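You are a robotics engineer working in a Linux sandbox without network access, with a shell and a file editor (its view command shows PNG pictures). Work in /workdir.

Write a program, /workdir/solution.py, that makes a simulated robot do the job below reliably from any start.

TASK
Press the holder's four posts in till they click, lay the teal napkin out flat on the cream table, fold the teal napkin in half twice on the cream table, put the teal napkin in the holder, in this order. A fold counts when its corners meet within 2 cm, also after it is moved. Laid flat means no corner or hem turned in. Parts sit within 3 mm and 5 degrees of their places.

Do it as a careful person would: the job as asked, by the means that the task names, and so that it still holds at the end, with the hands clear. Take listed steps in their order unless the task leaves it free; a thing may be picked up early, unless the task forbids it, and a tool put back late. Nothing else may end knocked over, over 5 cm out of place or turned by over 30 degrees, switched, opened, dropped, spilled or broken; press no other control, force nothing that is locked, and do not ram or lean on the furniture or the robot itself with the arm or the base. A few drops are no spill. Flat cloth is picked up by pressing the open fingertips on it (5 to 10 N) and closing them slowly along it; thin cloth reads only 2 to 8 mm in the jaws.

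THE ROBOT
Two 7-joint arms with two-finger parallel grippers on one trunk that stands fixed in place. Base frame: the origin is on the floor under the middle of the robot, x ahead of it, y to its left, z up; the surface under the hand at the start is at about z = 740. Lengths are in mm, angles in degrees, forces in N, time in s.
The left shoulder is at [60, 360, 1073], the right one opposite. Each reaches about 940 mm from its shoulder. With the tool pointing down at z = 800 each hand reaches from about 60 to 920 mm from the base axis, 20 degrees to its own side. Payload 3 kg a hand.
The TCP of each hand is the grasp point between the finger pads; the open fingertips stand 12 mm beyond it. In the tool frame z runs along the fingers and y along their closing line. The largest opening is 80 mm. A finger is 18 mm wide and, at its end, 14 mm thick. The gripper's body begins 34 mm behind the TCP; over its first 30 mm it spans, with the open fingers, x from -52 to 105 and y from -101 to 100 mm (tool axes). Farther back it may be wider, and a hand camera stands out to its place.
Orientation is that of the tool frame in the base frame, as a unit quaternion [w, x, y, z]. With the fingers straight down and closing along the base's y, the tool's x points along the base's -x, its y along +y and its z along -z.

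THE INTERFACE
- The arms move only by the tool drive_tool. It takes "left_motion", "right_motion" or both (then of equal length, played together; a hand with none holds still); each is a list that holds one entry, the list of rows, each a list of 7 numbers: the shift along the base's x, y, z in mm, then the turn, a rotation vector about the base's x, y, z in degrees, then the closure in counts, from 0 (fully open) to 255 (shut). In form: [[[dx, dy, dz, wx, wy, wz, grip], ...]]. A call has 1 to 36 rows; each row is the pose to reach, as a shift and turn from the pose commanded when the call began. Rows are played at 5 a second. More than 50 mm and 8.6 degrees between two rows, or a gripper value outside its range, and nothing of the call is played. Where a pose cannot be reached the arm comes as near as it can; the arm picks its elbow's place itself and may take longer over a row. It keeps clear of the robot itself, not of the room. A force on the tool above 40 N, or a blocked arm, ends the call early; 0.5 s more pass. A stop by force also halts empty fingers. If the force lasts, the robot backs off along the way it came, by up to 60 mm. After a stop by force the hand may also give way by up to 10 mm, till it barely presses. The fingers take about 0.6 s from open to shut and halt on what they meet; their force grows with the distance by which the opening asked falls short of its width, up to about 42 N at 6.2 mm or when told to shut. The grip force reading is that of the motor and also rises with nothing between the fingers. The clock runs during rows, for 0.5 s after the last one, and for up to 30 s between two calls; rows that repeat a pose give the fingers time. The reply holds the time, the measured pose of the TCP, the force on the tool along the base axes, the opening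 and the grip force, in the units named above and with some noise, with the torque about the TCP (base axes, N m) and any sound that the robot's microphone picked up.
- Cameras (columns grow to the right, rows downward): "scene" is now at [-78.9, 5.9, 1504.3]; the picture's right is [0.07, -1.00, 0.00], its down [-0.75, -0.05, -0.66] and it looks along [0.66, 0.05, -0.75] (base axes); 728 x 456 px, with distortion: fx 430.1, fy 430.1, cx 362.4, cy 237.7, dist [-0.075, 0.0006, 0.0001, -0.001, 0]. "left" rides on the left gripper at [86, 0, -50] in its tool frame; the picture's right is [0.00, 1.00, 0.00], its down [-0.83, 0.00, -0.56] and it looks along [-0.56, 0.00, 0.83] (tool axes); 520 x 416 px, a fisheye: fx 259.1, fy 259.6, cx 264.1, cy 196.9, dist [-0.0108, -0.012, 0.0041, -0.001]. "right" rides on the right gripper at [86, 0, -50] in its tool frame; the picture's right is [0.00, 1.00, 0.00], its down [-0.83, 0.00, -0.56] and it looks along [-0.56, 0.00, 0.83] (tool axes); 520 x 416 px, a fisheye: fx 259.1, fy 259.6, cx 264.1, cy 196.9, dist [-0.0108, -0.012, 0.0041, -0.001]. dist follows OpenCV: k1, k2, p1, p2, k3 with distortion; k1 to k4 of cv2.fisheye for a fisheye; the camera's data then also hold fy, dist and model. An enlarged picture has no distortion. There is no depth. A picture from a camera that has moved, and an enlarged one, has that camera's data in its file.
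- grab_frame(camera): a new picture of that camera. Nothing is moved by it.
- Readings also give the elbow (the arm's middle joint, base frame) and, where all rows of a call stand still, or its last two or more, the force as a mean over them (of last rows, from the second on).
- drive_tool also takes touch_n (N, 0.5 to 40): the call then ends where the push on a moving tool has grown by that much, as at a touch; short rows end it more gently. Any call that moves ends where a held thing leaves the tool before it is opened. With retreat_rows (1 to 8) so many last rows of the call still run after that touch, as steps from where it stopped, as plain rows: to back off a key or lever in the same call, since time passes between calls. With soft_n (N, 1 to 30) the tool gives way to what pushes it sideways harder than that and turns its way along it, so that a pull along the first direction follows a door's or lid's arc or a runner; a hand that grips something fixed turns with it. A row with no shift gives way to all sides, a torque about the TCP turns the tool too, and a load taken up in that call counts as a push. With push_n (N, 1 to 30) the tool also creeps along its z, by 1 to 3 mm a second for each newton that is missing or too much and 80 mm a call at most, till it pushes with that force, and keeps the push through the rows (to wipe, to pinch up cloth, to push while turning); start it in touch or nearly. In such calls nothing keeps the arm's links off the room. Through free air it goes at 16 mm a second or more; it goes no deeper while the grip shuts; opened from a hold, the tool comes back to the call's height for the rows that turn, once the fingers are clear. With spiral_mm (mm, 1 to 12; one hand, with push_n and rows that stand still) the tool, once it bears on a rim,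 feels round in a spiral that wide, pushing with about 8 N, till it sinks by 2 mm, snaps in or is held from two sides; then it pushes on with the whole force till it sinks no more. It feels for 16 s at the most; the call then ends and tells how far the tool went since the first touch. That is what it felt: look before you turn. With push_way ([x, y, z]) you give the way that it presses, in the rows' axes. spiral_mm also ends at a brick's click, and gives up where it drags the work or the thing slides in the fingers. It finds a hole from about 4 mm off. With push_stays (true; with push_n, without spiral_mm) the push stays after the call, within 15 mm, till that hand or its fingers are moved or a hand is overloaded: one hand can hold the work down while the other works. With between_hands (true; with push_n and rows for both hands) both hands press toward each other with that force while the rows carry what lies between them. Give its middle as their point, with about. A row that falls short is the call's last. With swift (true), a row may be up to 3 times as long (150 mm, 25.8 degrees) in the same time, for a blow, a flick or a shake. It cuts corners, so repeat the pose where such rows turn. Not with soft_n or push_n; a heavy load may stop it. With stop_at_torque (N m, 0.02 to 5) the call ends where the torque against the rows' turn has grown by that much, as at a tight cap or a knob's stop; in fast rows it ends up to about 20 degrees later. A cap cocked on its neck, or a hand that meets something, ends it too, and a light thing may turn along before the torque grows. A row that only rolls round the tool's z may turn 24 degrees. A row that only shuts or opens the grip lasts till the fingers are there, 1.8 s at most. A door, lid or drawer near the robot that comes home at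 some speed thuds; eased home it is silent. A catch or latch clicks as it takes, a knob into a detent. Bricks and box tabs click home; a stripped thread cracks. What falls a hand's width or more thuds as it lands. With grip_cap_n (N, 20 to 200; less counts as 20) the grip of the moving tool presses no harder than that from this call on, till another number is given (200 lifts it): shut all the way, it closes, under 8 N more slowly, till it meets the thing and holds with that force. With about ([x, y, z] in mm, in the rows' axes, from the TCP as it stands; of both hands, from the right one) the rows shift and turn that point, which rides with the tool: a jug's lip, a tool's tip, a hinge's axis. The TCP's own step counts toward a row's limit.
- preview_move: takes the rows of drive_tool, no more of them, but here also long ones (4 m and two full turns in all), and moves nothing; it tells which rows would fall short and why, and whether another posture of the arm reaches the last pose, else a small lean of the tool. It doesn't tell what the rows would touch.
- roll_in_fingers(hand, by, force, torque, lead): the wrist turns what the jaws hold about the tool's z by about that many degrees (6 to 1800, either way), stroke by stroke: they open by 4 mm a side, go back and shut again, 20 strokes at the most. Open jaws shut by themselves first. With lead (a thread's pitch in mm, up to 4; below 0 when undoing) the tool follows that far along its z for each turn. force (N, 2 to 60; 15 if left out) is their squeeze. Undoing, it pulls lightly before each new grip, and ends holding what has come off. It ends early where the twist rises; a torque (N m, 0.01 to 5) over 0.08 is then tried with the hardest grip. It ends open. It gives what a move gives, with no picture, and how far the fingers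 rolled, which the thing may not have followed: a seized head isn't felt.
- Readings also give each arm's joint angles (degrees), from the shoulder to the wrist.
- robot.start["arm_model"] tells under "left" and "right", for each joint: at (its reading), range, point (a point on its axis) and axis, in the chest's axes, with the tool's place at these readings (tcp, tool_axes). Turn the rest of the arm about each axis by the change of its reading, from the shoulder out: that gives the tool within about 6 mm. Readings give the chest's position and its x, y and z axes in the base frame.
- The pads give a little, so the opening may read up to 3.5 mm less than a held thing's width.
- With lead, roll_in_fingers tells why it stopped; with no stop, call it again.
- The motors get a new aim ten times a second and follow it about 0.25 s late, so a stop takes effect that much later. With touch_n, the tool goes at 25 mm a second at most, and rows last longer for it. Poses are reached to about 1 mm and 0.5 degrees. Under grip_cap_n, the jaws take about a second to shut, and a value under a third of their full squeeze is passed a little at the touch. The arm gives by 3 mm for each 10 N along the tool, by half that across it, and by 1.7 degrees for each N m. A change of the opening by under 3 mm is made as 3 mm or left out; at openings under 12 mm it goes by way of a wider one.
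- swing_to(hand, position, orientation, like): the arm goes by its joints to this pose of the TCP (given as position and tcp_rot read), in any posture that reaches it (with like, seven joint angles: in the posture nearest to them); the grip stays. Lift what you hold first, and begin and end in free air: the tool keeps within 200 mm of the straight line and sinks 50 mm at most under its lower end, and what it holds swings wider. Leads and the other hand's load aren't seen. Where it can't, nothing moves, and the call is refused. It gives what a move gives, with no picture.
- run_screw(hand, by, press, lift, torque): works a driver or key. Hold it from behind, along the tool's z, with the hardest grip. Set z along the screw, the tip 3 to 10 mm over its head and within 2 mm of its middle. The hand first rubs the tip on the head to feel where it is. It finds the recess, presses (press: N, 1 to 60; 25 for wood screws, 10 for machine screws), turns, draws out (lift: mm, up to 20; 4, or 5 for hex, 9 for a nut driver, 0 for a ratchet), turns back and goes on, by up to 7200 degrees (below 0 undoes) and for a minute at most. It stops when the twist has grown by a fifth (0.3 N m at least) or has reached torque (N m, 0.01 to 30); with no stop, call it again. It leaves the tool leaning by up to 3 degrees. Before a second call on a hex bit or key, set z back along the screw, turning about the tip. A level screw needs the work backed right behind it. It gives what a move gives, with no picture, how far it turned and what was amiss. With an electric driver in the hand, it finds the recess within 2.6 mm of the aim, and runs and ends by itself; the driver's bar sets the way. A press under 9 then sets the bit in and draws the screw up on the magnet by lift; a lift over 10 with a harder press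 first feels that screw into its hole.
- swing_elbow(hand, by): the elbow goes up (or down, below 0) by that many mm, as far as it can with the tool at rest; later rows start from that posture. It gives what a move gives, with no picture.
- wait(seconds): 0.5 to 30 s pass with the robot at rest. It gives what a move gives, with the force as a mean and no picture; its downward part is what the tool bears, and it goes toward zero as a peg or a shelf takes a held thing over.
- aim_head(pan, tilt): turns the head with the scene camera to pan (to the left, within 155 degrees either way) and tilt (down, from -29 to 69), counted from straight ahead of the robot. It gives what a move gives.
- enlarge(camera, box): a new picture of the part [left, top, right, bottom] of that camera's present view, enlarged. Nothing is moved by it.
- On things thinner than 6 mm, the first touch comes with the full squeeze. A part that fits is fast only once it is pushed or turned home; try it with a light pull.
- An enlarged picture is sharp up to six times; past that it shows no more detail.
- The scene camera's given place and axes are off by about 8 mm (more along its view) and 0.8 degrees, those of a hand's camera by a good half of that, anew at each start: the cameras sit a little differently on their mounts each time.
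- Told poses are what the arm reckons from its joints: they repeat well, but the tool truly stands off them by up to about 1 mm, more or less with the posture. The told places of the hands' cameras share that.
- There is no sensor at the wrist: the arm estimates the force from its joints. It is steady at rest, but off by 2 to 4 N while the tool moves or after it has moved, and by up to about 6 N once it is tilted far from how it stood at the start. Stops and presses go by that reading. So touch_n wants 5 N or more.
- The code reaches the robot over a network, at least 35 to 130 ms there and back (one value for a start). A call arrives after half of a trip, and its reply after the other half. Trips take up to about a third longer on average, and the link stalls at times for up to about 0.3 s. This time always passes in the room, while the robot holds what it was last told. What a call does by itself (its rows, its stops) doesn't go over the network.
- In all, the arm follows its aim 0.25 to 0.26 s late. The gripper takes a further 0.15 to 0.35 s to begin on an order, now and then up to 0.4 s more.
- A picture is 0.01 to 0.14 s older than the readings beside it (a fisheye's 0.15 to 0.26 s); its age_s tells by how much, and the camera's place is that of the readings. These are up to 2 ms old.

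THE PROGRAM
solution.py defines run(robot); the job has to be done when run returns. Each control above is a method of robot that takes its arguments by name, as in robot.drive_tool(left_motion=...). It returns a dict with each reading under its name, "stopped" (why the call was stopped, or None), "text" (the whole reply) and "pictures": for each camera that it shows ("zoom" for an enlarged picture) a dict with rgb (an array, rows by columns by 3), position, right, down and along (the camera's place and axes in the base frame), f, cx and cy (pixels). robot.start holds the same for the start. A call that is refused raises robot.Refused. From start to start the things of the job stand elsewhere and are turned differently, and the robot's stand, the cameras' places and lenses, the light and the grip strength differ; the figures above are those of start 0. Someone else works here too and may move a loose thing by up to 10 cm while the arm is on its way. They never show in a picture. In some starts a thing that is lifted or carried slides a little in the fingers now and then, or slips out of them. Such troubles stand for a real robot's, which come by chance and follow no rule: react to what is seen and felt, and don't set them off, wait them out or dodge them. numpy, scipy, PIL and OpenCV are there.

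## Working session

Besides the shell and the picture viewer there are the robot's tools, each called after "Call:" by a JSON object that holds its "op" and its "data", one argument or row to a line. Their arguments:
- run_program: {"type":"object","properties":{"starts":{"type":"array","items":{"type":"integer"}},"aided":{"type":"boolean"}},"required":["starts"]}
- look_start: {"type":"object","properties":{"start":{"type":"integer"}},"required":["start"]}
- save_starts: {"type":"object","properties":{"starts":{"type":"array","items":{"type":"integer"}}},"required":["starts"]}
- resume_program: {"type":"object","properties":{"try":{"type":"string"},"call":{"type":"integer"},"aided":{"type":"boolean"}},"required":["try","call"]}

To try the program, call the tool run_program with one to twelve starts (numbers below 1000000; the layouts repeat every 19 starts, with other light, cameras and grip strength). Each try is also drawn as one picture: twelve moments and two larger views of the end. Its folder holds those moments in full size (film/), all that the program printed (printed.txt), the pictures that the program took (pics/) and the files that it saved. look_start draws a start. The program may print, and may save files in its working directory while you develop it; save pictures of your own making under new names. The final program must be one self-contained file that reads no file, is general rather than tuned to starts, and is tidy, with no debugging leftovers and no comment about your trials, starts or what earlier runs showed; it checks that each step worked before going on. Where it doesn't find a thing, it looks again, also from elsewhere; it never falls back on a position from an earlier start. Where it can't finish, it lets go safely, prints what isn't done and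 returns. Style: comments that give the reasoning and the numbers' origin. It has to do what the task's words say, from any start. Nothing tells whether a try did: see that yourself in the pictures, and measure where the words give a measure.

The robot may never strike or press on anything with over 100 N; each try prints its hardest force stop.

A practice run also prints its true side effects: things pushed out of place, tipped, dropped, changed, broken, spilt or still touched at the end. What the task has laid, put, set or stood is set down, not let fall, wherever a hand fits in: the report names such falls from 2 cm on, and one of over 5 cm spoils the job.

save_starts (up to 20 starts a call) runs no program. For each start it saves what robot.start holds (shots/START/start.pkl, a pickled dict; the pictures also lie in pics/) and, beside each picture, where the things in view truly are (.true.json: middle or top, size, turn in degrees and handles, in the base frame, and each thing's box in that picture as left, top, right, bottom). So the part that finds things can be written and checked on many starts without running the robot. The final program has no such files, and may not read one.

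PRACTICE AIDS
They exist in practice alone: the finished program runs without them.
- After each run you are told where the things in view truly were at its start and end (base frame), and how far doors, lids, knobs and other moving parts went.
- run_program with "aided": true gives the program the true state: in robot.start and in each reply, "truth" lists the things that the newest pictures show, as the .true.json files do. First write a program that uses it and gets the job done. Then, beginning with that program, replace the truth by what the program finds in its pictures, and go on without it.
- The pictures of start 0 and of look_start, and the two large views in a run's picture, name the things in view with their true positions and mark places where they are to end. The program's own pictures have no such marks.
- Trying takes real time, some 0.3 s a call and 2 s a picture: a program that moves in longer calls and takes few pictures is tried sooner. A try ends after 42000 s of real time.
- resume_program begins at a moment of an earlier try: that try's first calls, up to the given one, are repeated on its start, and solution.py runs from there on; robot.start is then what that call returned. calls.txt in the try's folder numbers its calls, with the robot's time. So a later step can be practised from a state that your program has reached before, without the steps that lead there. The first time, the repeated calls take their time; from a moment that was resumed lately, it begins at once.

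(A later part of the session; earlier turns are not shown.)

```bash
cd /workdir && cat > /tmp/elb.py <<'EOF'
import sys,re,glob; sys.path.insert(0,'/tmp')
from off import *
seen=set()
for f in sorted(glob.glob(sys.argv[1])):
    for l in open(f):
        if 'ELBOW' not in l: continue
        v=[float(x) for x in re.findall(r'-?\d+\.?\d*',l)]
        e,p,yaw,lean,j=np.array(v[:3]),np.array(v[3:6]),v[6],v[7:9],v[9:]
        if e[1]<float(sys.argv[2]): continue
        key=tuple((p/40).round())
        if key in seen: continue
        seen.add(key); P=m.Pose(p,yaw,lean); w=m.wrist_of('left',P); me=m.elbow_of('left',w)
        r=(me-m.SHOULDER['left'])[:2]@m.unit((w-m.SHOULDER['left'])[:2])
        print(f.split('/')[-2],e.astype(int),p.astype(int),int(yaw),np.round(lean),'model',me.astype(int),'tcp-az',int(360+r*np.sin(np.radians(m.bearing('left',p)))),'j1,j3',j[0],j[2],'ok' if m.reaches('left',P) else 'NO')
EOF
python3 /tmp/elb.py 'runs/0[5-8]*/log.txt' 415 | head -60; sed -n '/^lane/,$p' runs/055_start7/log.txt | grep -v ELBOW | tail -12 | cut -c1-220
```

```text
052_start0 [ 315  416 1268] [620  49 880] -90 [ -0. -45.] model [ 272  284 1309] tcp-az 250 j1,j3 -27.1 53.7 ok
052_start10 [   2  436 1385] [ 392  243 1004] -132 [-2. -1.] model [ -17  385 1389] tcp-az 386 j1,j3 37.0 -19.0 ok
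052_start10 [  -8  437 1382] [ 382  243 1022] -138 [-6. -2.] model [ -26  386 1387] tcp-az 390 j1,j3 35.1 -16.8 ok
052_start10 [ -12  429 1384] [ 379  243 1024] -139 [-7. -3.] model [ -26  386 1387] tcp-az 391 j1,j3 32.1 -14.0 ok
052_start10 [   5  433 1386] [ 350  227 1064] -157 [-20.  -1.] model [ -14  385 1390] tcp-az 392 j1,j3 38.2 -16.4 ok
052_start10 [-179  432 1282] [ 343  275 1198] -61 [ 19. -14.] model [-187  391 1284] tcp-az 431 j1,j3 15.6 -3.2 NO
052_start10 [-204  430 1251] [ 337  278 1206] -32 [ 26. -18.] model [-211  376 1254] tcp-az 436 j1,j3 14.1 -3.3 ok
052_start10 [ -56  424 1371] [ 356  254 1160] -145 [-9.  3.] model [ -64  404 1372] tcp-az 404 j1,j3 26.2 -5.1 NO
052_start2 [ -18  418 1385] [ 340  262 1107] -181 [-24.   0.] model [ -29  382 1386] tcp-az 390 j1,j3 27.6 -10.7 ok
052_start2 [ -20  420 1384] [ 339  269 1106] -181 [-24.  -0.] model [ -32  380 1386] tcp-az 389 j1,j3 27.2 -11.3 ok
052_start3 [ 106  488 1369] [487 268 992] -22 [-0. -0.] model [  71  357 1399] tcp-az 357 j1,j3 -102.9 115.8 ok
052_start3 [  49  494 1369] [ 359  212 1090] -43 [-20.  -1.] model [  -6  383 1392] tcp-az 391 j1,j3 -116.3 143.1 ok
052_start3 [  30  463 1382] [ 340  202 1106] -46 [-24.   0.] model [  -8  387 1391] tcp-az 396 j1,j3 -126.1 153.7 ok
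052_start3 [  45  482 1375] [ 345  206 1140] -44 [-24.   1.] model [  -7  386 1391] tcp-az 394 j1,j3 -117.6 147.9 ok
052_start4 [-184  418 1283] [ 346  270 1179] -103 [ 20. -14.] model [-187  401 1283] tcp-az 434 j1,j3 13.2 -0.4 NO
052_start6 [ -15  416 1386] [ 340  252 1106] -39 [-24.  -0.] model [ -25  382 1387] tcp-az 391 j1,j3 27.9 -10.0 ok
052_start6 [ -18  418 1385] [ 339  258 1106] -39 [-24.  -0.] model [ -28  382 1386] tcp-az 391 j1,j3 27.5 -10.4 ok
052_start8 [ 231  415 1346] [501 437 791] 74 [0. 0.] model [ 235  390 1347] tcp-az 390 j1,j3 -22.7 10.3 ok
052_start8 [ 227  418 1348] [494 439 792] 74 [0. 0.] model [ 232  391 1349] tcp-az 391 j1,j3 -24.3 11.2 ok
055_start0 [ 342  488 1173] [731 309 770] -97 [ 1. -0.] model [ 344  338 1232] tcp-az 338 j1,j3 -36.0 48.4 ok
055_start0 [ 335  488 1193] [731 307 792] -97 [ 3. -1.] model [ 334  339 1249] tcp-az 338 j1,j3 -36.5 47.7 ok
055_start0 [ 323  489 1216] [705 291 812] -97 [2. 0.] model [ 316  332 1274] tcp-az 332 j1,j3 -38.6 50.3 ok
055_start1 [-206  431 1248] [ 338  279 1178] -78 [ 26. -18.] model [-213  383 1250] tcp-az 436 j1,j3 13.9 -3.2 ok
055_start1 [ -25  435 1379] [ 353  229 1014] -109 [-10. -12.] model [ -40  386 1382] tcp-az 402 j1,j3 31.3 -14.5 ok
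055_start1 [   6  433 1387] [ 339  216 1106] -158 [-24.   0.] model [ -13  386 1390] tcp-az 395 j1,j3 39.4 -15.4 ok
055_start15 [-150  430 1312] [ 337  319 1185] -139 [ 6. -4.] model [-158  377 1315] tcp-az 392 j1,j3 16.1 -6.8 ok
055_start15 [-105  419 1348] [ 348  302 1185] -128 [-3.  0.] model [-111  394 1349] tcp-az 394 j1,j3 17.8 -4.6 NO
055_start15 [-147  430 1314] [ 339  317 1179] -126 [ 6. -4.] model [-156  379 1317] tcp-az 392 j1,j3 16.4 -6.8 ok
055_start2 [ -60  445 1364] [ 340  317 1107] -69 [-16.  -0.] model [ -74  375 1370] tcp-az 380 j1,j3 26.5 -16.1 ok
055_start2 [ 314  421 1269] [627 300 758] 59 [ 0. -0.] model [ 309  334 1282] tcp-az 333 j1,j3 -21.1 24.8 ok
055_start2 [ 293  418 1294] [627 300 799] 59 [ 0. -0.] model [ 287  336 1306] tcp-az 336 j1,j3 -23.5 27.9 ok
055_start4 [ 108  428 1389] [459 241 943] 80 [-0.  2.] model [  84  352 1398] tcp-az 352 j1,j3 -109.0 124.4 ok
055_start4 [ 100  422 1391] [ 575  307 1131] 4 [ 2. -8.] model [  93  358 1398] tcp-az 356 j1,j3 -119.6 127.2 ok
055_start7 [-134  416 1330] [ 337  432 1207] -130 [-0.  0.] model [-121  312 1340] tcp-az 312 j1,j3 10.1 -15.5 ok
055_start8 [-146  416 1319] [ 334  316 1229] -154 [ 6. -4.] model [-152  379 1320] tcp-az 393 j1,j3 13.6 -4.2 ok
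 move tips -1 {'left': array([613, 273]), 'right': array([697, 128])}
  shift left [-6. -6.] 0.69
  shift right [-10.5   6. ] 0.48
SEE s0 [671. 172. -41.] 303 153 fill 0.719 cell 0.01 area 33 C 0 | open 0.27 top 786 hems 228 25 216 54 diag 210 229 z [741 746 754 741] t 423
 move tips -1 {'left': array([613, 273]), 'right': array([696, 128])}
  shift left [-6. -6.] 0.69
  shift right [-12.    7.5] 0.49
SEE s0 [671. 172. -41.] 304 153 fill 0.718 cell 0.01 area 33 C 0 | open 0.27 top 786 hems 228 25 216 54 diag 210 229 z [741 746 754 741] t 434
 move tips -1 {'left': array([615, 272]), 'right': array([696, 128])}
  shift left [-6. -6.] 0.69
  shift right [-12.    7.5] 0.48
SEE s0 [670. 172. -41.] 303 153 fill 0.719 cell 0.01 area 33 C 0 | open 0.27 top 786 hems 228 25 216 54 diag 210 229 z [741 746 754 741] t 445
```

```bash
cd /workdir && cat src/d_posts.py
```

```text
# ---- Step 1: the posts ----

POST_HOLD = 41.0    # the TCP above a held post's foot: the post's top stays 6 mm under the palm
STRAIGHT_DOWN = [0.0, 0.0, -1.0]
SIGHT = 45.0        # with a held post's foot so high over a hole, the camera sees the hole past it
PECK = 4.0          # aiming so far under a rim presses on it with 13 N, as the arm gives 3 mm for 10 N
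ENTERED = 3.2       # a foot that sinks so far is past the bevel of 2 mm; the catch is 10 mm down
# A hole takes a foot within 1 mm. Places to try, along and across the hand; a post can only swivel along it.
PECKS = ((-1.5, 0), (1.5, 0), (0, 1.3), (0, -1.3), (-3, 0), (3, 0))
LOOSE_SEEN = 0.5    # where no post is known to be: true ones score from 0.6, edges of other things under 0.5


class Posts:
    """Takes the posts from their block and presses them into the holder."""

    def __init__(self, room):
        self.room, self.rig = room, room.rig
        room.in_block = [0, 1, 2, 3] * 2    # each seat is tried twice
        self.loose = False                  # whether a post is out of the block and in no hand
        self.stood = None                   # where that post was stood, if it was
        self.fumbles = 0                    # how often a lying post has not been got hold of
        self.uncovered = False              # whether the napkin has been moved away for the present post
        self.chance = np.random.default_rng(0)
        self.clicks = 0                     # the clicks heard before the present post
        self.offset = None                  # the TCP from a hole as seen, with the held post in it (hand's axes)

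    def pose_over(self, hand, place, z, tilt=0.0, spare=0.0):
        """The pose that has a held post's foot at that place and height, or None."""
        return self.room.pose_at(hand, at(place, z + POST_HOLD), tilts=(tilt,), spare=spare)

    def lift(self, hand):
        self.rig.go({hand: self.rig.pose(hand).moved(22 * UP)}, speed=50)
        self.rig.go({hand: self.rig.pose(hand).at_height(TRAVEL_Z)})

    def crosswise(self, hand, pose):
        """That pose turned a quarter round the vertical, or None if the hand has no room for it."""
        return self.room.pose_at(hand, pose.p, pose.yaw, (90, -90), (pose.tilt,))

    def regrip_crosswise(self, hand, pose):
        """Lets go of the standing post and shuts on it from a quarter turn away, which centres it both ways."""
        pose = self.crosswise(hand, pose) or pose
        self.rig.set_jaws([hand], POST_JAWS, rows=3)
        self.rig.go({hand: pose}, speed=60, rest=1)
        self.room.settle(hand, pose)
        self.rig.set_jaws([hand], 0.0, rows=3)

    def sight_hole(self, hand, pose):
        """Where the hand's camera puts the hole under that pose, or None."""
        self.room.travel(hand, pose.at_height(HOLDER_Z + POST_HOLD + SIGHT), rest=2)
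        return find_hole(self.room.look(hand), pose.p[:2], 14.0)

    def doubt_seats(self):
        """Has the seats that were thought to be empty tried once more."""
        self.room.in_block += [k for k in range(4) if k not in self.room.in_block]

    def take_from_block(self):
        """Takes the farthest post with the left hand, which may tilt for those close to its shoulder."""
        if not self.room.in_block:      # one has been knocked out of it
            self.loose = True
            return None
        if not (self.room.sight_block() or self.uncover() and self.room.sight_block()):
            raise Trouble("the posts' block could not be made out")
        places = placed(SEATS, self.room.block)
        seat = max(self.room.in_block, key=lambda k: dist(places[k], SHOULDER["left"][:2]))
        # Within 55 degrees of crosswise, the fingers pass between the neighbours.
        pose = self.room.pose_at("left", at(places[seat], POST_FOOT_Z + POST_HOLD), wrap(self.room.block[2], 180),
                                 range(-55, 56, 5), (0, -10, -20, -30))
        if pose is None:
            raise Trouble("a post in the block is out of reach")
        self.room.in_block.remove(seat)
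        if not self.room.grip_post("left", pose, POST_FOOT_Z):
            if self.uncover(placed(SEATS, self.room.block), 40.0):
                self.doubt_seats()
            return None
        self.room.in_block = [k for k in self.room.in_block if k != seat]
        # The seat is a hole at the holder's height, and this is where the hand stands with the post in it.
        # Measuring that takes out both the camera's error and the post's place in the jaws.
        pose = self.rig.pose("left")
        self.rig.go({"left": pose.moved(22 * UP)}, speed=50)
        hole = self.sight_hole("left", pose)
        self.offset = None if hole is None else placed(pose.p[:2] - hole, (0, 0, -pose.yaw))
        log("  seat offset", self.offset)  # DEV
        return "left"

    def take_upright(self, place, foot_z, hole):
        """Takes a post that stands free, if it can with a hand that reaches the hole."""
        for hand in sorted(HANDS, key=lambda h: not self.reached_by(h, hole)):
            pose = self.room.pose_at(hand, at(place, foot_z + POST_HOLD + 1), tilts=(0, 15, -20))
            if pose is not None:
                self.room.park([OTHER[hand]])
                if not self.room.grip_post(hand, pose, foot_z):
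                    return None
                if foot_z == self.room.level_at(place):
                    self.regrip_crosswise(hand, self.rig.pose(hand))
                self.lift(hand)
                return hand
        return None

    def lying_grips(self, post, level, offsets, turns, tilts, jaws):
        """(hand, pose) of the clear grips on a lying post, the plainest first.

        Offsets are along and across the post, turns count from its direction; some chance varies a second try.
        """
        grips = []
        for hand, offset, turn, tilt in itertools.product(HANDS, offsets, turns, tilts):
            place = at(placed(offset, post), level + dip(tilt) + 1.5)
            middle = bearing(hand, place) + np.mean(ROLL_RANGE[hand])
            pose = tilted(place, middle + wrap(post[2] + turn - middle), tilt)
            if self.room.clear(hand, pose, jaws) and reaches(hand, pose.at_height(TRAVEL_Z)):
                cost = abs(wrap(turn, 90)) + abs(tilt) + 0.5 * np.linalg.norm(offset) - min(self.room.leeway(pose, jaws), 10)
                grips.append((cost + 10 * self.fumbles * self.chance.random(), hand, pose))
        return [grip[1:] for grip in sorted(grips, key=lambda grip: grip[0])]

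    def grip_lying(self, hand, pose, jaws, width):
        """Comes straight down to that pose and shuts the jaws; True if they then read that width."""
        self.room.park([OTHER[hand]])
        self.room.travel(hand, pose.at_height(TRAVEL_Z), opening=jaws)
        self.rig.go({hand: pose.at_height(HOLDER_Z + 85)}, speed=100)     # the fingers are still over any post
        self.room.settle(hand, pose.at_height(HOLDER_Z + 85))
        self.rig.go({hand: pose}, touch_n=8)
        if self.rig.pose(hand).p[2] < pose.p[2] + 4:
            self.rig.set_jaws([hand], 0.0, rows=3)
        log("  lying grip", hand, pose, self.rig.pose(hand), self.rig.width(hand))  # DEV
        if abs(self.rig.width(hand) - width) < 4.0:
            return True
        self.fumbles += 1
        self.rig.set_jaws([hand], jaws, rows=3)
        self.rig.go({hand: self.rig.pose(hand).at_height(TRAVEL_Z)}, speed=150)
        return False

    def free_lying(self, post, level):
        """Lays a post that lies hemmed in on open table, or else slides the holder away from it."""
        room, tilts = self.room, (0, 12, -15, -28, -40)
        spot = room.open_spot(90.0)
        # Across it anywhere; or, where it lies along a rim, from end to end.
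        for offsets, turns, jaws, width in (
                ([(0, 0), (-12, 0), (12, 0), (-24, 0), (24, 0)], (0, 25, -25, 180, 155, -155), POST_JAWS, 2 * POST_RADIUS),
                ([(0, 0), (0, 5.5), (0, -5.5)], (90, -90), FULL_OPEN, POST_LENGTH)):
            for hand, pose in self.lying_grips(post, level, offsets, turns, tilts, jaws):
                down = room.pose_at(hand, at(spot, pose.p[2] - level + TABLE_Z + 1), pose.yaw, tilts=(pose.tilt,))
                if down is None:
                    continue
                if self.grip_lying(hand, pose, jaws, width):
                    self.lift(hand)
                    room.travel(hand, down.moved(30 * UP))
                    self.rig.go({hand: down}, touch_n=7)
                    self.rig.set_jaws([hand], jaws, rows=6)
                    self.rig.go({hand: self.rig.pose(hand).at_height(TRAVEL_Z)}, speed=100)
                return
        self.fumbles += 1
        if room.seated and level == TABLE_Z:
            room.slide_holder(room.holder + at(60 * unit(room.holder[:2] - post[:2]), 0), 20, 20)

    def take_lying(self, post, level):
        """One hand takes a lying post by its foot and offers the ball to the other, which is returned."""
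        # The ball must point away from the camera, where the hand's body is short.
        grips = self.lying_grips(post, level, [(12.0 - POST_LENGTH / 2, 0.0)], range(-30, 31, 10), (0, 12, -15, -28), POST_JAWS)
        if not grips or self.fumbles % 3 == 2:
            self.fumbles += bool(grips)
            return self.free_lying(post, level)
        giver, pose = grips[0]
        taker = OTHER[giver]
        if not self.grip_lying(giver, pose, POST_JAWS, 2 * POST_RADIUS):
            return None
        self.lift(giver)
        # Each hand leans by 45 degrees, and their jaws cross, so that the second pair sets the post straight.
        toward = np.array([0.0, -SIDE[giver]])
        offer = tilted(at((self.room.table[0] - 100, 0.0), 930.0), angle_of(toward), pose.tilt + 45)
        if not self.room.travel(giver, Pose(offer.p, offer.yaw, pose.tilt * toward)):
            return giver
        self.rig.go({giver: offer}, rest=1)
        self.room.settle(giver, offer)
        along, under = unit(at(toward, 1)), unit(at(toward, -1))
        take = Pose(offer.p + (pose.p[2] - level - POST_RADIUS) * under + (POST_HOLD + 5 - 12) * along, 0.0, -45 * toward)
        self.rig.go({taker: take.moved(90 * along)}, opening=POST_JAWS)
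        self.room.settle(taker, take.moved(90 * along))
        self.rig.go({taker: take}, speed=60, rest=1)
        self.room.settle(taker, take)
        self.rig.set_jaws([taker], 0.0, rows=3)
        log("  handover", offer, take, self.rig.pose(taker), self.rig.width(giver), self.rig.width(taker), self.rig.force(taker))  # DEV
        holder = taker if self.room.holds_post(taker) else giver
        self.rig.set_jaws([OTHER[holder]], POST_JAWS)
        self.rig.go({giver: offer.moved(-70 * along), taker: take.moved(70 * along)})
        self.rig.go({h: Pose(self.rig.pose(h).p + [0, 80 * SIDE[h], 0], self.rig.pose(h).yaw) for h in HANDS})
        self.room.park([OTHER[holder]])
        return holder

    def views_of_table(self):
        """The head's view, and then the hands' views behind what hides things from it."""
        table = self.room.table
        self.room.park()
        yield "scene", self.room.look_closely(placed(rectangle(*TABLE_SIZE), table))
        for hand in HANDS:
            for spot in ((120, 300), (120, 60), (-150, 250)):
                self.room.park([OTHER[hand]])
                place = within_reach(hand, placed(spot * np.array([1, SIDE[hand]]), table), 720.0)
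                pose = self.room.pose_at(hand, at(place, 1000.0), tilts=(0, -20))
                if pose is not None and self.room.travel(hand, pose, rest=1):
                    yield hand, self.room.look(hand)

    def examine(self, view, bar):
        """A close look at a patch of beech: (score, lying or not, pose or place, height of what bears it), or None."""
        room = self.room
        # Seen from its side, a lying post shows which end is the ball, and an upright one shows as such.
        hand = min(HANDS, key=lambda h: abs(dist(bar[:2], SHOULDER[h][:2]) - 550))
        side = bearing(hand, bar) + wrap(bar[2] + 90 - bearing(hand, bar), 180)
        pose = room.pose_at(hand, at(within_reach(hand, bar, 760.0), HOLDER_Z + 120), side, tilts=(0, -20))
        room.park([OTHER[hand]])
        if pose is None or not room.travel(hand, pose, rest=1):
            return None
        close, cream, holes, fits = room.look(hand), room.cream[hand], placed(HOLES, room.holder), []
        for level in (TABLE_Z, HOLDER_Z):
            middle = view.on_level(view.project(at(bar, TABLE_Z + 12)), level + POST_RADIUS)[0]
            post, score = find_lying_post(close, cream, np.r_[middle, bar[2]], level)
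            if room.level_at(post) == level:
                fits.append((score, True, post, level))
            for z in (level,) if level == TABLE_Z else (level, level - 10):     # on the holder or in a hole
                place, score = find_upright_post(close, cream, middle + 25 * unit(view.eye[:2] - middle), z, 24.0)
                nearest = min(range(4), key=lambda k: dist(place, holes[k]))
                if dist(place, holes[nearest]) < 25 and nearest in room.seated:
                    continue
                if room.level_at(place) == level and (dist(place, holes[nearest]) < 5) == (z < level):
                    fits.append((score, False, place, z))
        log("  examine", bar, fits, devtruth(self.rig, "beech post"))  # DEV
        return max(fits, key=lambda fit: fit[0], default=None)

    def seek(self):
        """The post that is neither in the block nor in the holder, as `examine` gives it; or None."""
        room = self.room
        stake = [at(p, z) for p in rectangle(16, 16) for z in (HOLDER_Z, POST_FOOT_Z + POST_LENGTH + 2)]
        known = [stake + at(placed(HOLES[k], room.holder), 0) for k in room.seated]
        known += [stake + at(placed(SEATS[k], room.block), 0) for k in set(room.in_block)]
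        known += [np.array([at(p, z) for p in placed(rectangle(*BLOCK_SIZE), room.block) for z in (TABLE_Z, BLOCK_Z)])]
        for camera, view in self.views_of_table():
            for _ in range(2):
                bar = find_beech_bar(view, room.cream[camera], room.table, known)
                if bar is None:
                    break
                if self.uncover([bar[:2]], 0.0):
                    return self.seek()
                found = self.examine(view, bar)
                if found and found[0] > LOOSE_SEEN:
                    return found
                known.append(np.array([at(p, TABLE_Z + 12) for p in placed(rectangle(60, 12), bar)]))
        return self.seek() if self.uncover() else None

    def uncover(self, places=None, margin=0.0):
        """Takes the napkin away if it lies at any of those places, or wherever it lies; once for each post."""
        if self.uncovered:
            return False
        self.room.park()
        outline = Outline(self.room.look_from(HEAD_AIMS[0]), self.room.cream["scene"], self.room.table, TABLE_Z + 10)
        if not outline.found or places is not None and max(map(outline.depth, places)) < -margin:
            return False
        self.uncovered = True
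        Hands(self.room).heap_aside(outline, [] if places is None else places)
        self.rig.wait(4)    # a post may be rolling off it
        self.room.refind_block()
        return True

    def take_loose(self, hole):
        """Takes the post that was stood for the other hand, or seeks one that has fallen or been moved."""
        stood, self.stood, self.offset = self.stood, None, None
        if stood is not None:
            return self.take_upright(stood, TABLE_Z, hole)
        room = self.room
        self.rig.wait(6)    # a fallen post rolls on for some seconds
        room.refind_holder()
        room.refind_block()
        found = self.seek()
        if found is None:   # it is not on the table, so it may have dropped back into its seat
            self.loose = False
            self.doubt_seats()
            return None
        _, lying, post, level = found
        if lying and self.uncover(placed(rectangle(POST_LENGTH, 30.0), post), 10.0):
            return None
        return self.take_lying(post, level) if lying else self.take_upright(post, level, hole)

    def push_down(self, hand, force):
        """Pushes straight down with shut jaws till the hand sinks no more, and returns the TCP's height."""
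        for _ in range(5):
            self.rig.set_jaws([hand], 0.0, rest=4, push_n=force, push_way=STRAIGHT_DOWN)
            log("  push", force, self.rig.pose(hand), self.rig.force(hand), "t", self.rig.now["time_s"])  # DEV
            if self.rig.force(hand)[2] > 0.8 * force:
                break
        return self.rig.pose(hand).p[2]

    def peck(self, hand, pose):
        """Sets the held post down at that pose, lets it sink if it will, and returns the TCP's height.

        Rubbing it along, or pressing for long, would swivel it in the jaws.
        """
        over = pose.moved(3 * UP)
        self.rig.follow({hand: [self.rig.pose(hand).at_height(over.p[2] + PECK), over]}, speed=40, rest=1)
        self.room.settle(hand, over)
        aim = over.p[2]
        for step in (3 + PECK, 2.5, 2.5):
            self.rig.go({hand: self.rig.pose(hand).moved(-step * UP)}, speed=15)
            aim -= step
            if self.rig.pose(hand).p[2] - aim > 0.8 * PECK:
                break
        log("  peck", pose, self.rig.pose(hand).p, self.rig.force(hand), "t", self.rig.now["time_s"])  # DEV
        return self.rig.pose(hand).p[2]

    def bear(self, hand, pose):
        """Lowers the held post onto what it should just touch at that pose, and returns the TCP's height.

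        It feels its way from 30 mm up, since the post may have slid down in the fingers.
        """
        self.rig.go({hand: pose.moved(30 * UP)}, rest=1)
        for _ in range(3):
            if not self.rig.go({hand: pose.moved(5 * UP)}, touch_n=7)["stopped"]:
                break
            level = self.rig.pose(hand).p[2]
            if self.peck(hand, pose.at_height(level)) > level - ENTERED:    # else the touch was a false one
                return self.rig.pose(hand).p[2]
        return self.peck(hand, pose)

    def stand(self, hand):
        """Stands the held post on open table and leaves it."""
        spot = self.room.open_spot(80.0)
        pose = self.pose_over(hand, spot, TABLE_Z, self.rig.pose(hand).tilt) or self.pose_over(hand, spot, TABLE_Z)
        self.room.travel(hand, pose.moved(30 * UP))
        if self.room.holds_post(hand):
            self.bear(hand, pose)
            self.stood = spot
        self.room.let_go_post(hand)

    def aim(self, hand, pose):
        """The pose that has the held post's foot at the mouth of the hole near that pose, or None."""
        for _ in range(2):      # the second look is from straight above it, as at the block
            hole = self.sight_hole(hand, pose)
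            if hole is None:
                return None
            pose = Pose(at(hole, pose.p[2]), pose.yaw, pose.lean)
        offset, turned = self.offset, self.crosswise(hand, pose)
        if offset is None:
            # The camera's error turns with the hand, so a second look from a quarter turn away shows it.
            other = turned and self.sight_hole(hand, turned)
            swing = np.array([placed(np.eye(2), (0, 0, p.yaw)).T for p in (pose, turned or pose)])
            offset = np.zeros(2) if other is None else np.linalg.solve(swing[0] - swing[1], other - hole)
        log("  aim", hand, hole, offset, self.offset is None, [t for t in devtruth(self.rig, "beech post") if t[0][2] > 800], self.rig.pose(hand))  # DEV
        return Pose(at(placed(offset, (*hole, pose.yaw)), pose.p[2]), pose.yaw, pose.lean)

    def set_in(self, hand, pose):
        """Feels for the hole round that pose; True once the foot has gone in."""
        rim = self.bear(hand, pose)
        if rim < pose.p[2] - ENTERED:
            return True
        for spot in PECKS:
            if self.clicked() or not self.room.holds_post(hand):
                break
            if self.peck(hand, Pose(at(placed(spot, (*pose.p[:2], pose.yaw)), rim), pose.yaw, pose.lean)) < rim - ENTERED:
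                return True
        return False

    def clicked(self):
        """Whether a catch has been heard to take since the last post was seated."""
        return self.rig.clicks > self.clicks

    def press_home(self, hand):
        """Presses the post that has entered a hole till it clicks."""
        for _ in range(3):
            if self.clicked() or not self.room.holds_post(hand):
                return
            self.push_down(hand, 12)    # down to the catch
            grip = self.rig.pose(hand)
            if self.clicked():
                return
            # The hard push goes on the ball: in a grip the post would jam, as the arm gives sideways.
            home = Pose(at(grip.p, POST_FOOT_Z + POST_LENGTH + TIP), grip.yaw)
            self.rig.set_jaws([hand], POST_JAWS, rows=3)
            self.rig.follow({hand: [grip.at_height(home.p[2] + 16), home.moved(16 * UP)]}, speed=100)
            self.rig.set_jaws([hand], 0.0)
            self.rig.go({hand: home.moved(-3 * UP)}, touch_n=7)
            if self.rig.pose(hand).p[2] > home.p[2] - 2:    # else there is no post under the fingers
                self.push_down(hand, 30)
            self.rig.go({hand: home.moved(16 * UP)}, speed=100)
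            if not self.clicked():      # it is wedged aslant
                self.rig.set_jaws([hand], POST_JAWS)
                self.rig.go({hand: grip}, touch_n=8)
                self.regrip_crosswise(hand, self.rig.pose(hand))

    def insert(self, hand, hole):
        """Presses the held post into that hole; True once it has clicked."""
        self.clicks = self.rig.clicks
        for _ in range(2):
            pose = self.pose_over(hand, placed(HOLES[hole], self.room.holder), HOLDER_Z, self.rig.pose(hand).tilt)
            if pose is None or not self.room.holds_post(hand):
                return False
            pose = self.aim(hand, pose)
            if pose is None:
                self.room.refind_holder()
                continue
            if self.room.holds_post(hand) and self.set_in(hand, pose):
                self.press_home(hand)
            if self.clicked():
                self.room.let_go_post(hand)
                self.room.seated.add(hole)
                self.fumbles, self.uncovered = 0, False
            else:
                self.lift(hand)
            break
        return self.clicked()

    def reached_by(self, hand, hole, tilt=0.0):
        place = placed(HOLES[hole], self.room.holder)
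        return all(self.pose_over(hand, place, HOLDER_Z + lift, t, spare=5.0) for lift in (0, 60) for t in (0.0, tilt))

    def next_hole(self):
        """An empty hole within reach; if there is none, the holder is drawn nearer."""
        for _ in range(3):
            empty = sorted(set(range(4)) - self.room.seated,
                           key=lambda k: -dist(placed(HOLES[k], self.room.holder), SHOULDER["left"][:2]))
            for hand in HANDS:
                for hole in empty:
                    if self.reached_by(hand, hole):
                        return hole
            # 620 mm from the shoulder, every hole lies within the 765 that a hand reaches upright.
            self.room.slide_holder(np.r_[within_reach("right", self.room.holder, 620.0), self.room.holder[2]], 20, 20)
        raise Trouble("a hole of the holder is out of reach")

    def run(self):
        for _ in range(28):     # a post takes one round, two if it changes hands, more if it slips
            hole = self.next_hole()
            hand = self.take_loose(hole) if self.loose else self.take_from_block()
            if hand is None:
                continue
            self.loose = not (self.reached_by(hand, hole, self.rig.pose(hand).tilt) and self.insert(hand, hole))
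            if len(self.room.seated) == 4:
                self.room.in_block = []
                return
            if self.loose and self.room.holds_post(hand):
                self.stand(hand)
            if not self.loose and hand == "right":
                self.room.park([hand])
        raise Trouble("a post was lost or would not go in")
```

```bash
cd /workdir; ls src; wc -l src/[a-y]_*.py; cat src/a_core.py
```

```text
a_core.py
b_vision.py
base0.py
build.py
c_room.py
d_posts.py
dev.py
e_shape.py
f_cloth.py
g_napkin.py
h_main.py
layouts.py
lg.sh
sheet.py
x1.py
x2.py
x3.py
x4.py
z0.py
z1.py
z10.py
z11.py
z12.py
z13.py
z14.py
z15.py
z16.py
z17.py
z18.py
z19.py
z2.py
z20.py
z21.py
z22.py
z23.py
z24.py
z25.py
z26.py
z27.py
z28.py
z29.py
z3.py
z30.py
z31.py
z32.py
z33.py
z34.py
z35.py
z36.py
z37.py
z38.py
z39.py
z4.py
z40.py
z41.py
z42.py
z5.py
z6.py
z6h.py
z7.py
z8.py
z9.py
zcom.py
zdev.py
   379 src/a_core.py
   290 src/b_vision.py
   305 src/c_room.py
   438 src/d_posts.py
   177 src/e_shape.py
   326 src/f_cloth.py
   410 src/g_napkin.py
    19 src/h_main.py
  2344 total
import contextlib
import functools
import itertools
import math

import cv2
import numpy as np
from scipy import ndimage, optimize, stats
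from scipy.spatial.transform import Rotation
import time, pickle, json  # DEV
np.set_printoptions(precision=1, suppress=True, linewidth=200)  # DEV
def log(*a): open("log.txt", "a").write(" ".join(str(x) for x in a) + "\n")  # DEV

# Lengths are in mm, angles in degrees, forces in N; places are in the base frame.

# ---- The robot, from its description ----
HANDS = ("left", "right")
OTHER = {"left": "right", "right": "left"}
SIDE = {"left": 1.0, "right": -1.0}
SHOULDER = {"left": np.array([60.0, 360.0, 1073.0]), "right": np.array([60.0, -360.0, 1073.0])}
DOWN = np.diag([-1.0, 1.0, -1.0])   # fingers down, hand camera toward the robot
UP = np.array([0.0, 0.0, 1.0])
FULL_OPEN = 80.0
TIP = 12.0                          # the fingertips stand this far beyond the TCP
FINGER = (18.0, 14.0)               # a fingertip's width and thickness
WRIST_BACK, WRIST_OFF = 207.0, 88.0  # the wrist's middle from the TCP (arm model)
UPPER_ARM, FOREARM = 327.0, 393.0   # (arm model)
ELBOW_MAX_Y = 388.0                 # the elbow bulges by 95 mm, and the wall on the left may stand at 515
ARM_MAX, ARM_MIN = 690.0, 245.0     # shoulder to wrist: 719 stretched, 225 folded, less a margin
ROLL_RANGE = {"left": (-195.0, 105.0), "right": (-105.0, 195.0)}  # last joint, less 14 degrees
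MAX_ROWS = 36

TABLE_Z = 740.0


class Trouble(Exception):
    """A step has failed in a way that trying again does not mend."""


# ---- Geometry ----

def unit(v):
    v = np.asarray(v, float)
    return v / max(np.linalg.norm(v), 1e-9)


def heading(deg):
    """The level unit vector at that angle from the base's x."""
    return np.array([math.cos(math.radians(deg)), math.sin(math.radians(deg))])


def angle_of(v):
    return math.degrees(math.atan2(v[1], v[0]))


def wrap(deg, period=360.0):
    return (deg + period / 2) % period - period / 2


def left_of(v):
    return np.array([-v[1], v[0]])


def at(xy, z):
    return np.array([xy[0], xy[1], z], float)


def dist(a, b):
    return float(np.linalg.norm(np.asarray(a, float) - np.asarray(b, float)))


def placed(points, pose):
    """Points of a thing's own plane in the base frame; its pose is (x, y, angle)."""
    u = heading(pose[2])
    return np.asarray(pose[:2]) + np.asarray(points, float) @ np.array([u, left_of(u)])


def rectangle(length, width):
    return np.array([[-1, -1], [1, -1], [1, 1], [-1, 1]]) * [length / 2, width / 2]


class Pose:
    """A tool pose: the TCP, a yaw about the vertical and a lean.

    At yaw 0 the hand camera looks along +x and the jaws close along y. The
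    lean is a level vector: the fingers point that way by its length in degrees.
    Blending these numbers never winds the wrist the long way round.
    """

    def __init__(self, p, yaw=0.0, lean=(0.0, 0.0)):
        self.p, self.yaw, self.lean = np.array(p, float), float(yaw), np.array(lean, float)

    @property
    def rot(self):
        swing, turn = (cv2.Rodrigues(np.radians(v))[0] for v in ([self.lean[1], -self.lean[0], 0], [0, 0, self.yaw]))
        return swing @ turn @ DOWN

    def moved(self, shift):
        return Pose(self.p + shift, self.yaw, self.lean)

    @property
    def tilt(self):
        return float(self.lean @ heading(self.yaw))

    def at_height(self, z):
        return Pose(at(self.p, z), self.yaw, self.lean)

    def blend(self, other, t):
        return Pose(self.p + t * (other.p - self.p), self.yaw + t * (other.yaw - self.yaw),
                    self.lean + t * (other.lean - self.lean))
    def __repr__(self): return f"<{self.p} yaw {self.yaw:.0f} lean {self.lean}>"  # DEV


def tilted(p, yaw, tilt):
    """A pose tilted about the jaws' closing line, so both fingertips stay level; above 0 the camera dips."""
    return Pose(p, yaw, tilt * heading(yaw))


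def dip(tilt):
    """How far under the TCP a tilted finger's lowest edge lies."""
    return TIP * math.cos(math.radians(tilt)) + FINGER[0] / 2 * math.sin(math.radians(abs(tilt)))


def bearing(hand, p):
    """The direction from that hand's shoulder to a place."""
    return angle_of(np.asarray(p)[:2] - SHOULDER[hand][:2])


def wrist_of(hand, pose):
    z = pose.rot[:, 2]
    flange = pose.p - WRIST_BACK * z
    # The wrist's middle lies beside the tool's axis, toward the forearm, which comes from above.
    back = SHOULDER[hand] + 150.0 * UP - flange
    return flange + WRIST_OFF * unit(back - (back @ z) * z)


def elbow_of(hand, wrist):
    """The elbow stands in the arm's upright plane; a hand drawn in sends it back and outward."""
    arm = wrist - SHOULDER[hand]
    length = np.linalg.norm(arm)
    rise = math.asin(arm[2] / length) + math.acos((UPPER_ARM ** 2 + length ** 2 - FOREARM ** 2) / (2 * UPPER_ARM * length))
    return SHOULDER[hand] + UPPER_ARM * at(math.cos(rise) * unit(arm[:2]), math.sin(rise))


def reaches(hand, pose, spare=0.0):
    """Whether the arm gets there with its last joint in range and its elbow off the wall."""
    wrist, (low, high) = wrist_of(hand, pose), ROLL_RANGE[hand]
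    return (ARM_MIN + spare <= dist(wrist, SHOULDER[hand]) <= ARM_MAX - spare
            and low <= pose.yaw - bearing(hand, pose.p) <= high
            and (hand == "right" or elbow_of(hand, wrist)[1] < max(ELBOW_MAX_Y, wrist[1])))


def wrist_bend(hand, pose):
    """The angle between forearm and fingers at a pose within reach."""
    wrist = wrist_of(hand, pose)
    return math.degrees(math.acos(unit(wrist - elbow_of(hand, wrist)) @ pose.rot[:, 2]))


# ---- Cameras ----

class View:
    """A picture with its camera's place, corrected by a mount error (turn, shift in its axes)."""

    def __init__(self, picture, error=np.zeros(6)):
        self.picture, self.rgb = picture, picture["rgb"]
        told = np.array([picture["right"], picture["down"], picture["along"]], float).T
        told = Rotation.from_matrix(told).as_matrix()
        self.axes = told @ Rotation.from_rotvec(error[:3], degrees=True).as_matrix()
        self.eye = np.asarray(picture["position"], float) + told @ error[3:]
        self.focal = np.array([picture["f"], picture.get("fy", picture["f"])])
        self.middle = np.array([picture["cx"], picture["cy"]])
        self.size = np.array(self.rgb.shape[1::-1])

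    def project(self, points):
        """The pixels of points (any shape ending in 3)."""
        c = (np.asarray(points, float) - self.eye) @ self.axes
        k, model = self.picture.get("dist"), self.picture.get("model")
        if model == "fisheye":
            r = np.maximum(np.hypot(c[..., 0], c[..., 1]), 1e-9)
            t = np.arctan2(r, c[..., 2])
            bent = t * (1 + k[0] * t ** 2 + k[1] * t ** 4 + k[2] * t ** 6 + k[3] * t ** 8)
            xy = c[..., :2] * (np.where(t < 1.5, bent, 9.0) / r)[..., None]
        else:
            xy = c[..., :2] / np.maximum(c[..., 2:], 1.0)
            if model == "radial":
                x, y = np.clip(xy[..., 0], -1.5, 1.5), np.clip(xy[..., 1], -1.5, 1.5)
                r2 = x * x + y * y
                gain = 1 + k[0] * r2 + k[1] * r2 ** 2 + k[4] * r2 ** 3
                xy = np.stack([x * gain + 2 * k[2] * x * y + k[3] * (r2 + 2 * x * x),
                               y * gain + k[2] * (r2 + 2 * y * y) + 2 * k[3] * x * y], -1)
        return xy * self.focal + self.middle

    def rays(self, pixels):
        """Unit directions in the base frame through pixels (n by 2)."""
        xy = (np.asarray(pixels, float).reshape(-1, 1, 2) - self.middle) / self.focal
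        k, model = self.picture.get("dist"), self.picture.get("model")
        if model == "fisheye":
            xy = cv2.fisheye.undistortPoints(xy, np.eye(3), np.asarray(k, float))
        elif model == "radial":
            xy = cv2.undistortPoints(xy, np.eye(3), np.asarray(k, float))
        d = np.c_[xy.reshape(-1, 2), np.ones(len(xy))] @ self.axes.T
        return d / np.linalg.norm(d, axis=1, keepdims=True)

    def on_level(self, pixels, z):
        """Where the rays through pixels meet the level plane at height z (n by 2)."""
        d = self.rays(pixels)
        return (self.eye + d * ((z - self.eye[2]) / np.minimum(d[:, 2], -1e-3))[:, None])[:, :2]

    def sample(self, points, image=None):
        """The picture's values at points (rows by columns by 3); 0 outside the picture."""
        uv = self.project(points).astype(np.float32)
        return cv2.remap(self.rgb if image is None else image, uv[..., 0], uv[..., 1], cv2.INTER_LINEAR)


class Chart:
    """A level map seen from above, with x up and y to the left, `step` mm to a cell."""

    def __init__(self, centre, half, step):
        self.step = step
        self.origin = np.asarray(centre[:2], float) + half
        self.shape = tuple(np.round(np.ones(2) * 2 * half / step).astype(int) + 1)

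    def places(self, cells):
        return self.origin - np.asarray(cells, float)[..., ::-1] * self.step

    def cells(self, places):
        """(column, row) of places."""
        return ((self.origin - np.asarray(places, float)[..., :2]) / self.step)[..., ::-1]

    def grid(self, z):
        rows, cols = np.indices(self.shape)
        return np.dstack([self.places(np.dstack([cols, rows])), np.full(self.shape, float(z))])

    def mask(self, polygon):
        out = np.zeros(self.shape, np.uint8)
        cv2.fillPoly(out, [np.round(self.cells(polygon) * 16).astype(np.int32)], 1, shift=4)
        return out > 0


# ---- The robot's calls ----

class Rig:
    """Keeps the latest readings and turns poses into rows."""

    def __init__(self, robot):
        self.robot = robot
        self.now = dict(robot.start)
        self.opening = {h: self.width(h) if self.width(h) > 16 else 0.0 for h in HANDS}
        self.mount = {c: np.zeros(6) for c in ("scene",) + HANDS}
        self.clicks = 0

    def note(self, reply):
        self.now.update(reply)
        self.clicks += "snap" in str(reply.get("heard"))
        if reply.get("heard"): log("      heard", reply["heard"], self.now["time_s"])  # DEV
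        if self.now["left_elbow"][1] > 410: log("      ELBOW", self.now["left_elbow"], self.pose("left"), self.now["left_joint angles"])  # DEV
        return reply

    def width(self, hand):
        return self.now[hand + "_width"]

    def force(self, hand):
        return np.array(self.now[hand + "_wrist_force"], float)

    def rot(self, hand):
        w, x, y, z = self.now[hand + "_tcp_rot"]
        return Rotation.from_quat([x, y, z, w]).as_matrix()

    def pose(self, hand):
        rot, p = self.rot(hand), self.now[hand + "_position"]
        z = rot[:, 2]
        lean = unit(z[:2]) * math.degrees(math.acos(np.clip(-z[2], -1, 1)))
        yaw = angle_of((Pose(p, 0.0, lean).rot @ DOWN).T @ -rot[:, 0])
        middle = bearing(hand, p) + np.mean(ROLL_RANGE[hand])
        return Pose(p, middle + wrap(yaw - middle), lean)

    @staticmethod
    def rows(start, steps):
        """The rows for [(pose, opening), ...] from a start; their turns run on past half a turn."""
        rows, last = [], np.zeros(3)
        for pose, opening in steps:
            turn = Rotation.from_matrix(pose.rot @ start.rot.T).as_rotvec(degrees=True)
            last = min(turn, turn - 360 * unit(turn), key=lambda option: dist(option, last))
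            rows.append([*map(float, pose.p - start.p), *map(float, last),
                         int(np.clip(round(255 * (1 - opening / FULL_OPEN)), 0, 255))])
        return rows

    def can_follow(self, way):
        """Whether the robot's own preview finds a list of {hand: pose} within reach and clear of itself."""
        motions = {hand + "_motion": [self.rows(self.pose(hand), [(poses[hand], 0) for poses in way])]
                   for hand in way[0]}
        try:
            text = self.robot.preview_move(**motions)["text"]
        except self.robot.Refused:
            log("      preview refused")  # DEV
            return False
        if "fall short" in text: log("      preview", text.replace("\n", " | ")[:200])  # DEV
        return "fall short" not in text

    def play(self, steps, **options):
        """Plays {hand: [(pose, opening), ...]}; a stop ends it."""
        starts = {hand: self.pose(hand) for hand in steps}
        for first in range(0, len(next(iter(steps.values()))), MAX_ROWS):
            motions = {}
            for hand in steps:
                part = steps[hand][first:first + MAX_ROWS]
                motions[hand + "_motion"] = [self.rows(starts[hand], part)]
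                starts[hand], self.opening[hand] = part[-1]
            reply = self.note(self.robot.drive_tool(**motions, **options))
            if reply["stopped"]:
                log("      stop:", reply["stopped"][:110], {h: self.pose(h) for h in steps})  # DEV
                break
        return reply

    def follow(self, ways, speed=200.0, opening=None, rest=0, **options):
        """Takes the hands through {hand: [poses]} together, starting and ending gently."""
        ways = {h: [self.pose(h)] + list(w) for h, w in ways.items()}
        legs = len(next(iter(ways.values()))) - 1
        # Each leg's length in rows: five rows a second, at most 45 mm and 7.5 degrees a row.
        spans = [max(max(dist(w[i].p, w[i + 1].p) / min(speed / 5, 45.0),
                         math.hypot(w[i + 1].yaw - w[i].yaw, dist(w[i].lean, w[i + 1].lean)) / 7.0, 1e-3)
                     for w in ways.values()) for i in range(legs)]
        marks = np.r_[0.0, np.cumsum(spans)]
        count = math.ceil(marks[-1]) + (1 if marks[-1] > 1.5 else 0)
        steps = np.ones(count)
        steps[[0, -1]] = 0.5
        times = np.interp(np.cumsum(steps) / steps.sum() * marks[-1], marks, np.arange(legs + 1))
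        rows = {}
        for hand, way in ways.items():
            gap = self.opening[hand] if opening is None else opening
            poses = [way[min(int(t), legs - 1)].blend(way[min(int(t), legs - 1) + 1], t - min(int(t), legs - 1))
                     for t in times]
            rows[hand] = [(pose, gap) for pose in poses + poses[-1:] * rest]
        return self.play(rows, **options)

    def go(self, goals, **options):
        return self.follow({h: [pose] for h, pose in goals.items()}, **options)

    def set_jaws(self, hands, opening, rows=1, rest=2, **options):
        """Takes the jaws to that opening in so many rows, with the hands at rest."""
        return self.play({h: [(self.pose(h), w) for w in [*np.linspace(self.opening[h], opening, rows + 1)[1:]] + [opening] * rest]
                          for h in hands}, **options)

    def swing(self, hand, pose, joints):
        """Goes to a pose by the joints, to the posture nearest to those angles; by rows if that is refused."""
        x, y, z, w = map(float, Rotation.from_matrix(pose.rot).as_quat())
        try:
            self.note(self.robot.swing_to(hand=hand, position=pose.p.tolist(), orientation=[w, x, y, z],
                                          like=[float(angle) for angle in joints]))
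        except self.robot.Refused:
            log("      swing refused")  # DEV
            self.go({hand: pose})

    def raise_elbow(self, hand):
        """Brings an elbow that has dodged outward back over its arm, if it can, with the tool at rest."""
        with contextlib.suppress(self.robot.Refused):
            self.note(self.robot.swing_elbow(hand=hand, by=80.0))

    def wait(self, seconds):
        return self.note(self.robot.wait(seconds=seconds))

    def look(self, camera):
        picture = self.note(self.robot.grab_frame(camera=camera))["pictures"][camera]
        return View(picture, self.mount[camera])

    def enlarge(self, view, points):
        """The part of the head's present view that holds these points, enlarged."""
        pixels = view.project(points)
        box = np.r_[np.maximum(pixels.min(0), 0), np.minimum(pixels.max(0), view.size - 1)]
        reply = self.note(self.robot.enlarge(camera="scene", box=[int(v) for v in box]))
        return View(reply["pictures"]["zoom"], self.mount["scene"])
# DEV<


def devtruth(rig, name):
    t = rig.now.get("truth") or []
    t = t["things"] if isinstance(t, dict) else t
    return [(x.get("centre"), x.get("tilt"), x.get("yaw")) if "own_corners" not in x else (np.array(x["own_corners"]).astype(int).tolist(), x["lies_open"], x["top_z"]) for x in t if x["name"] == name]
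# DEV>
```

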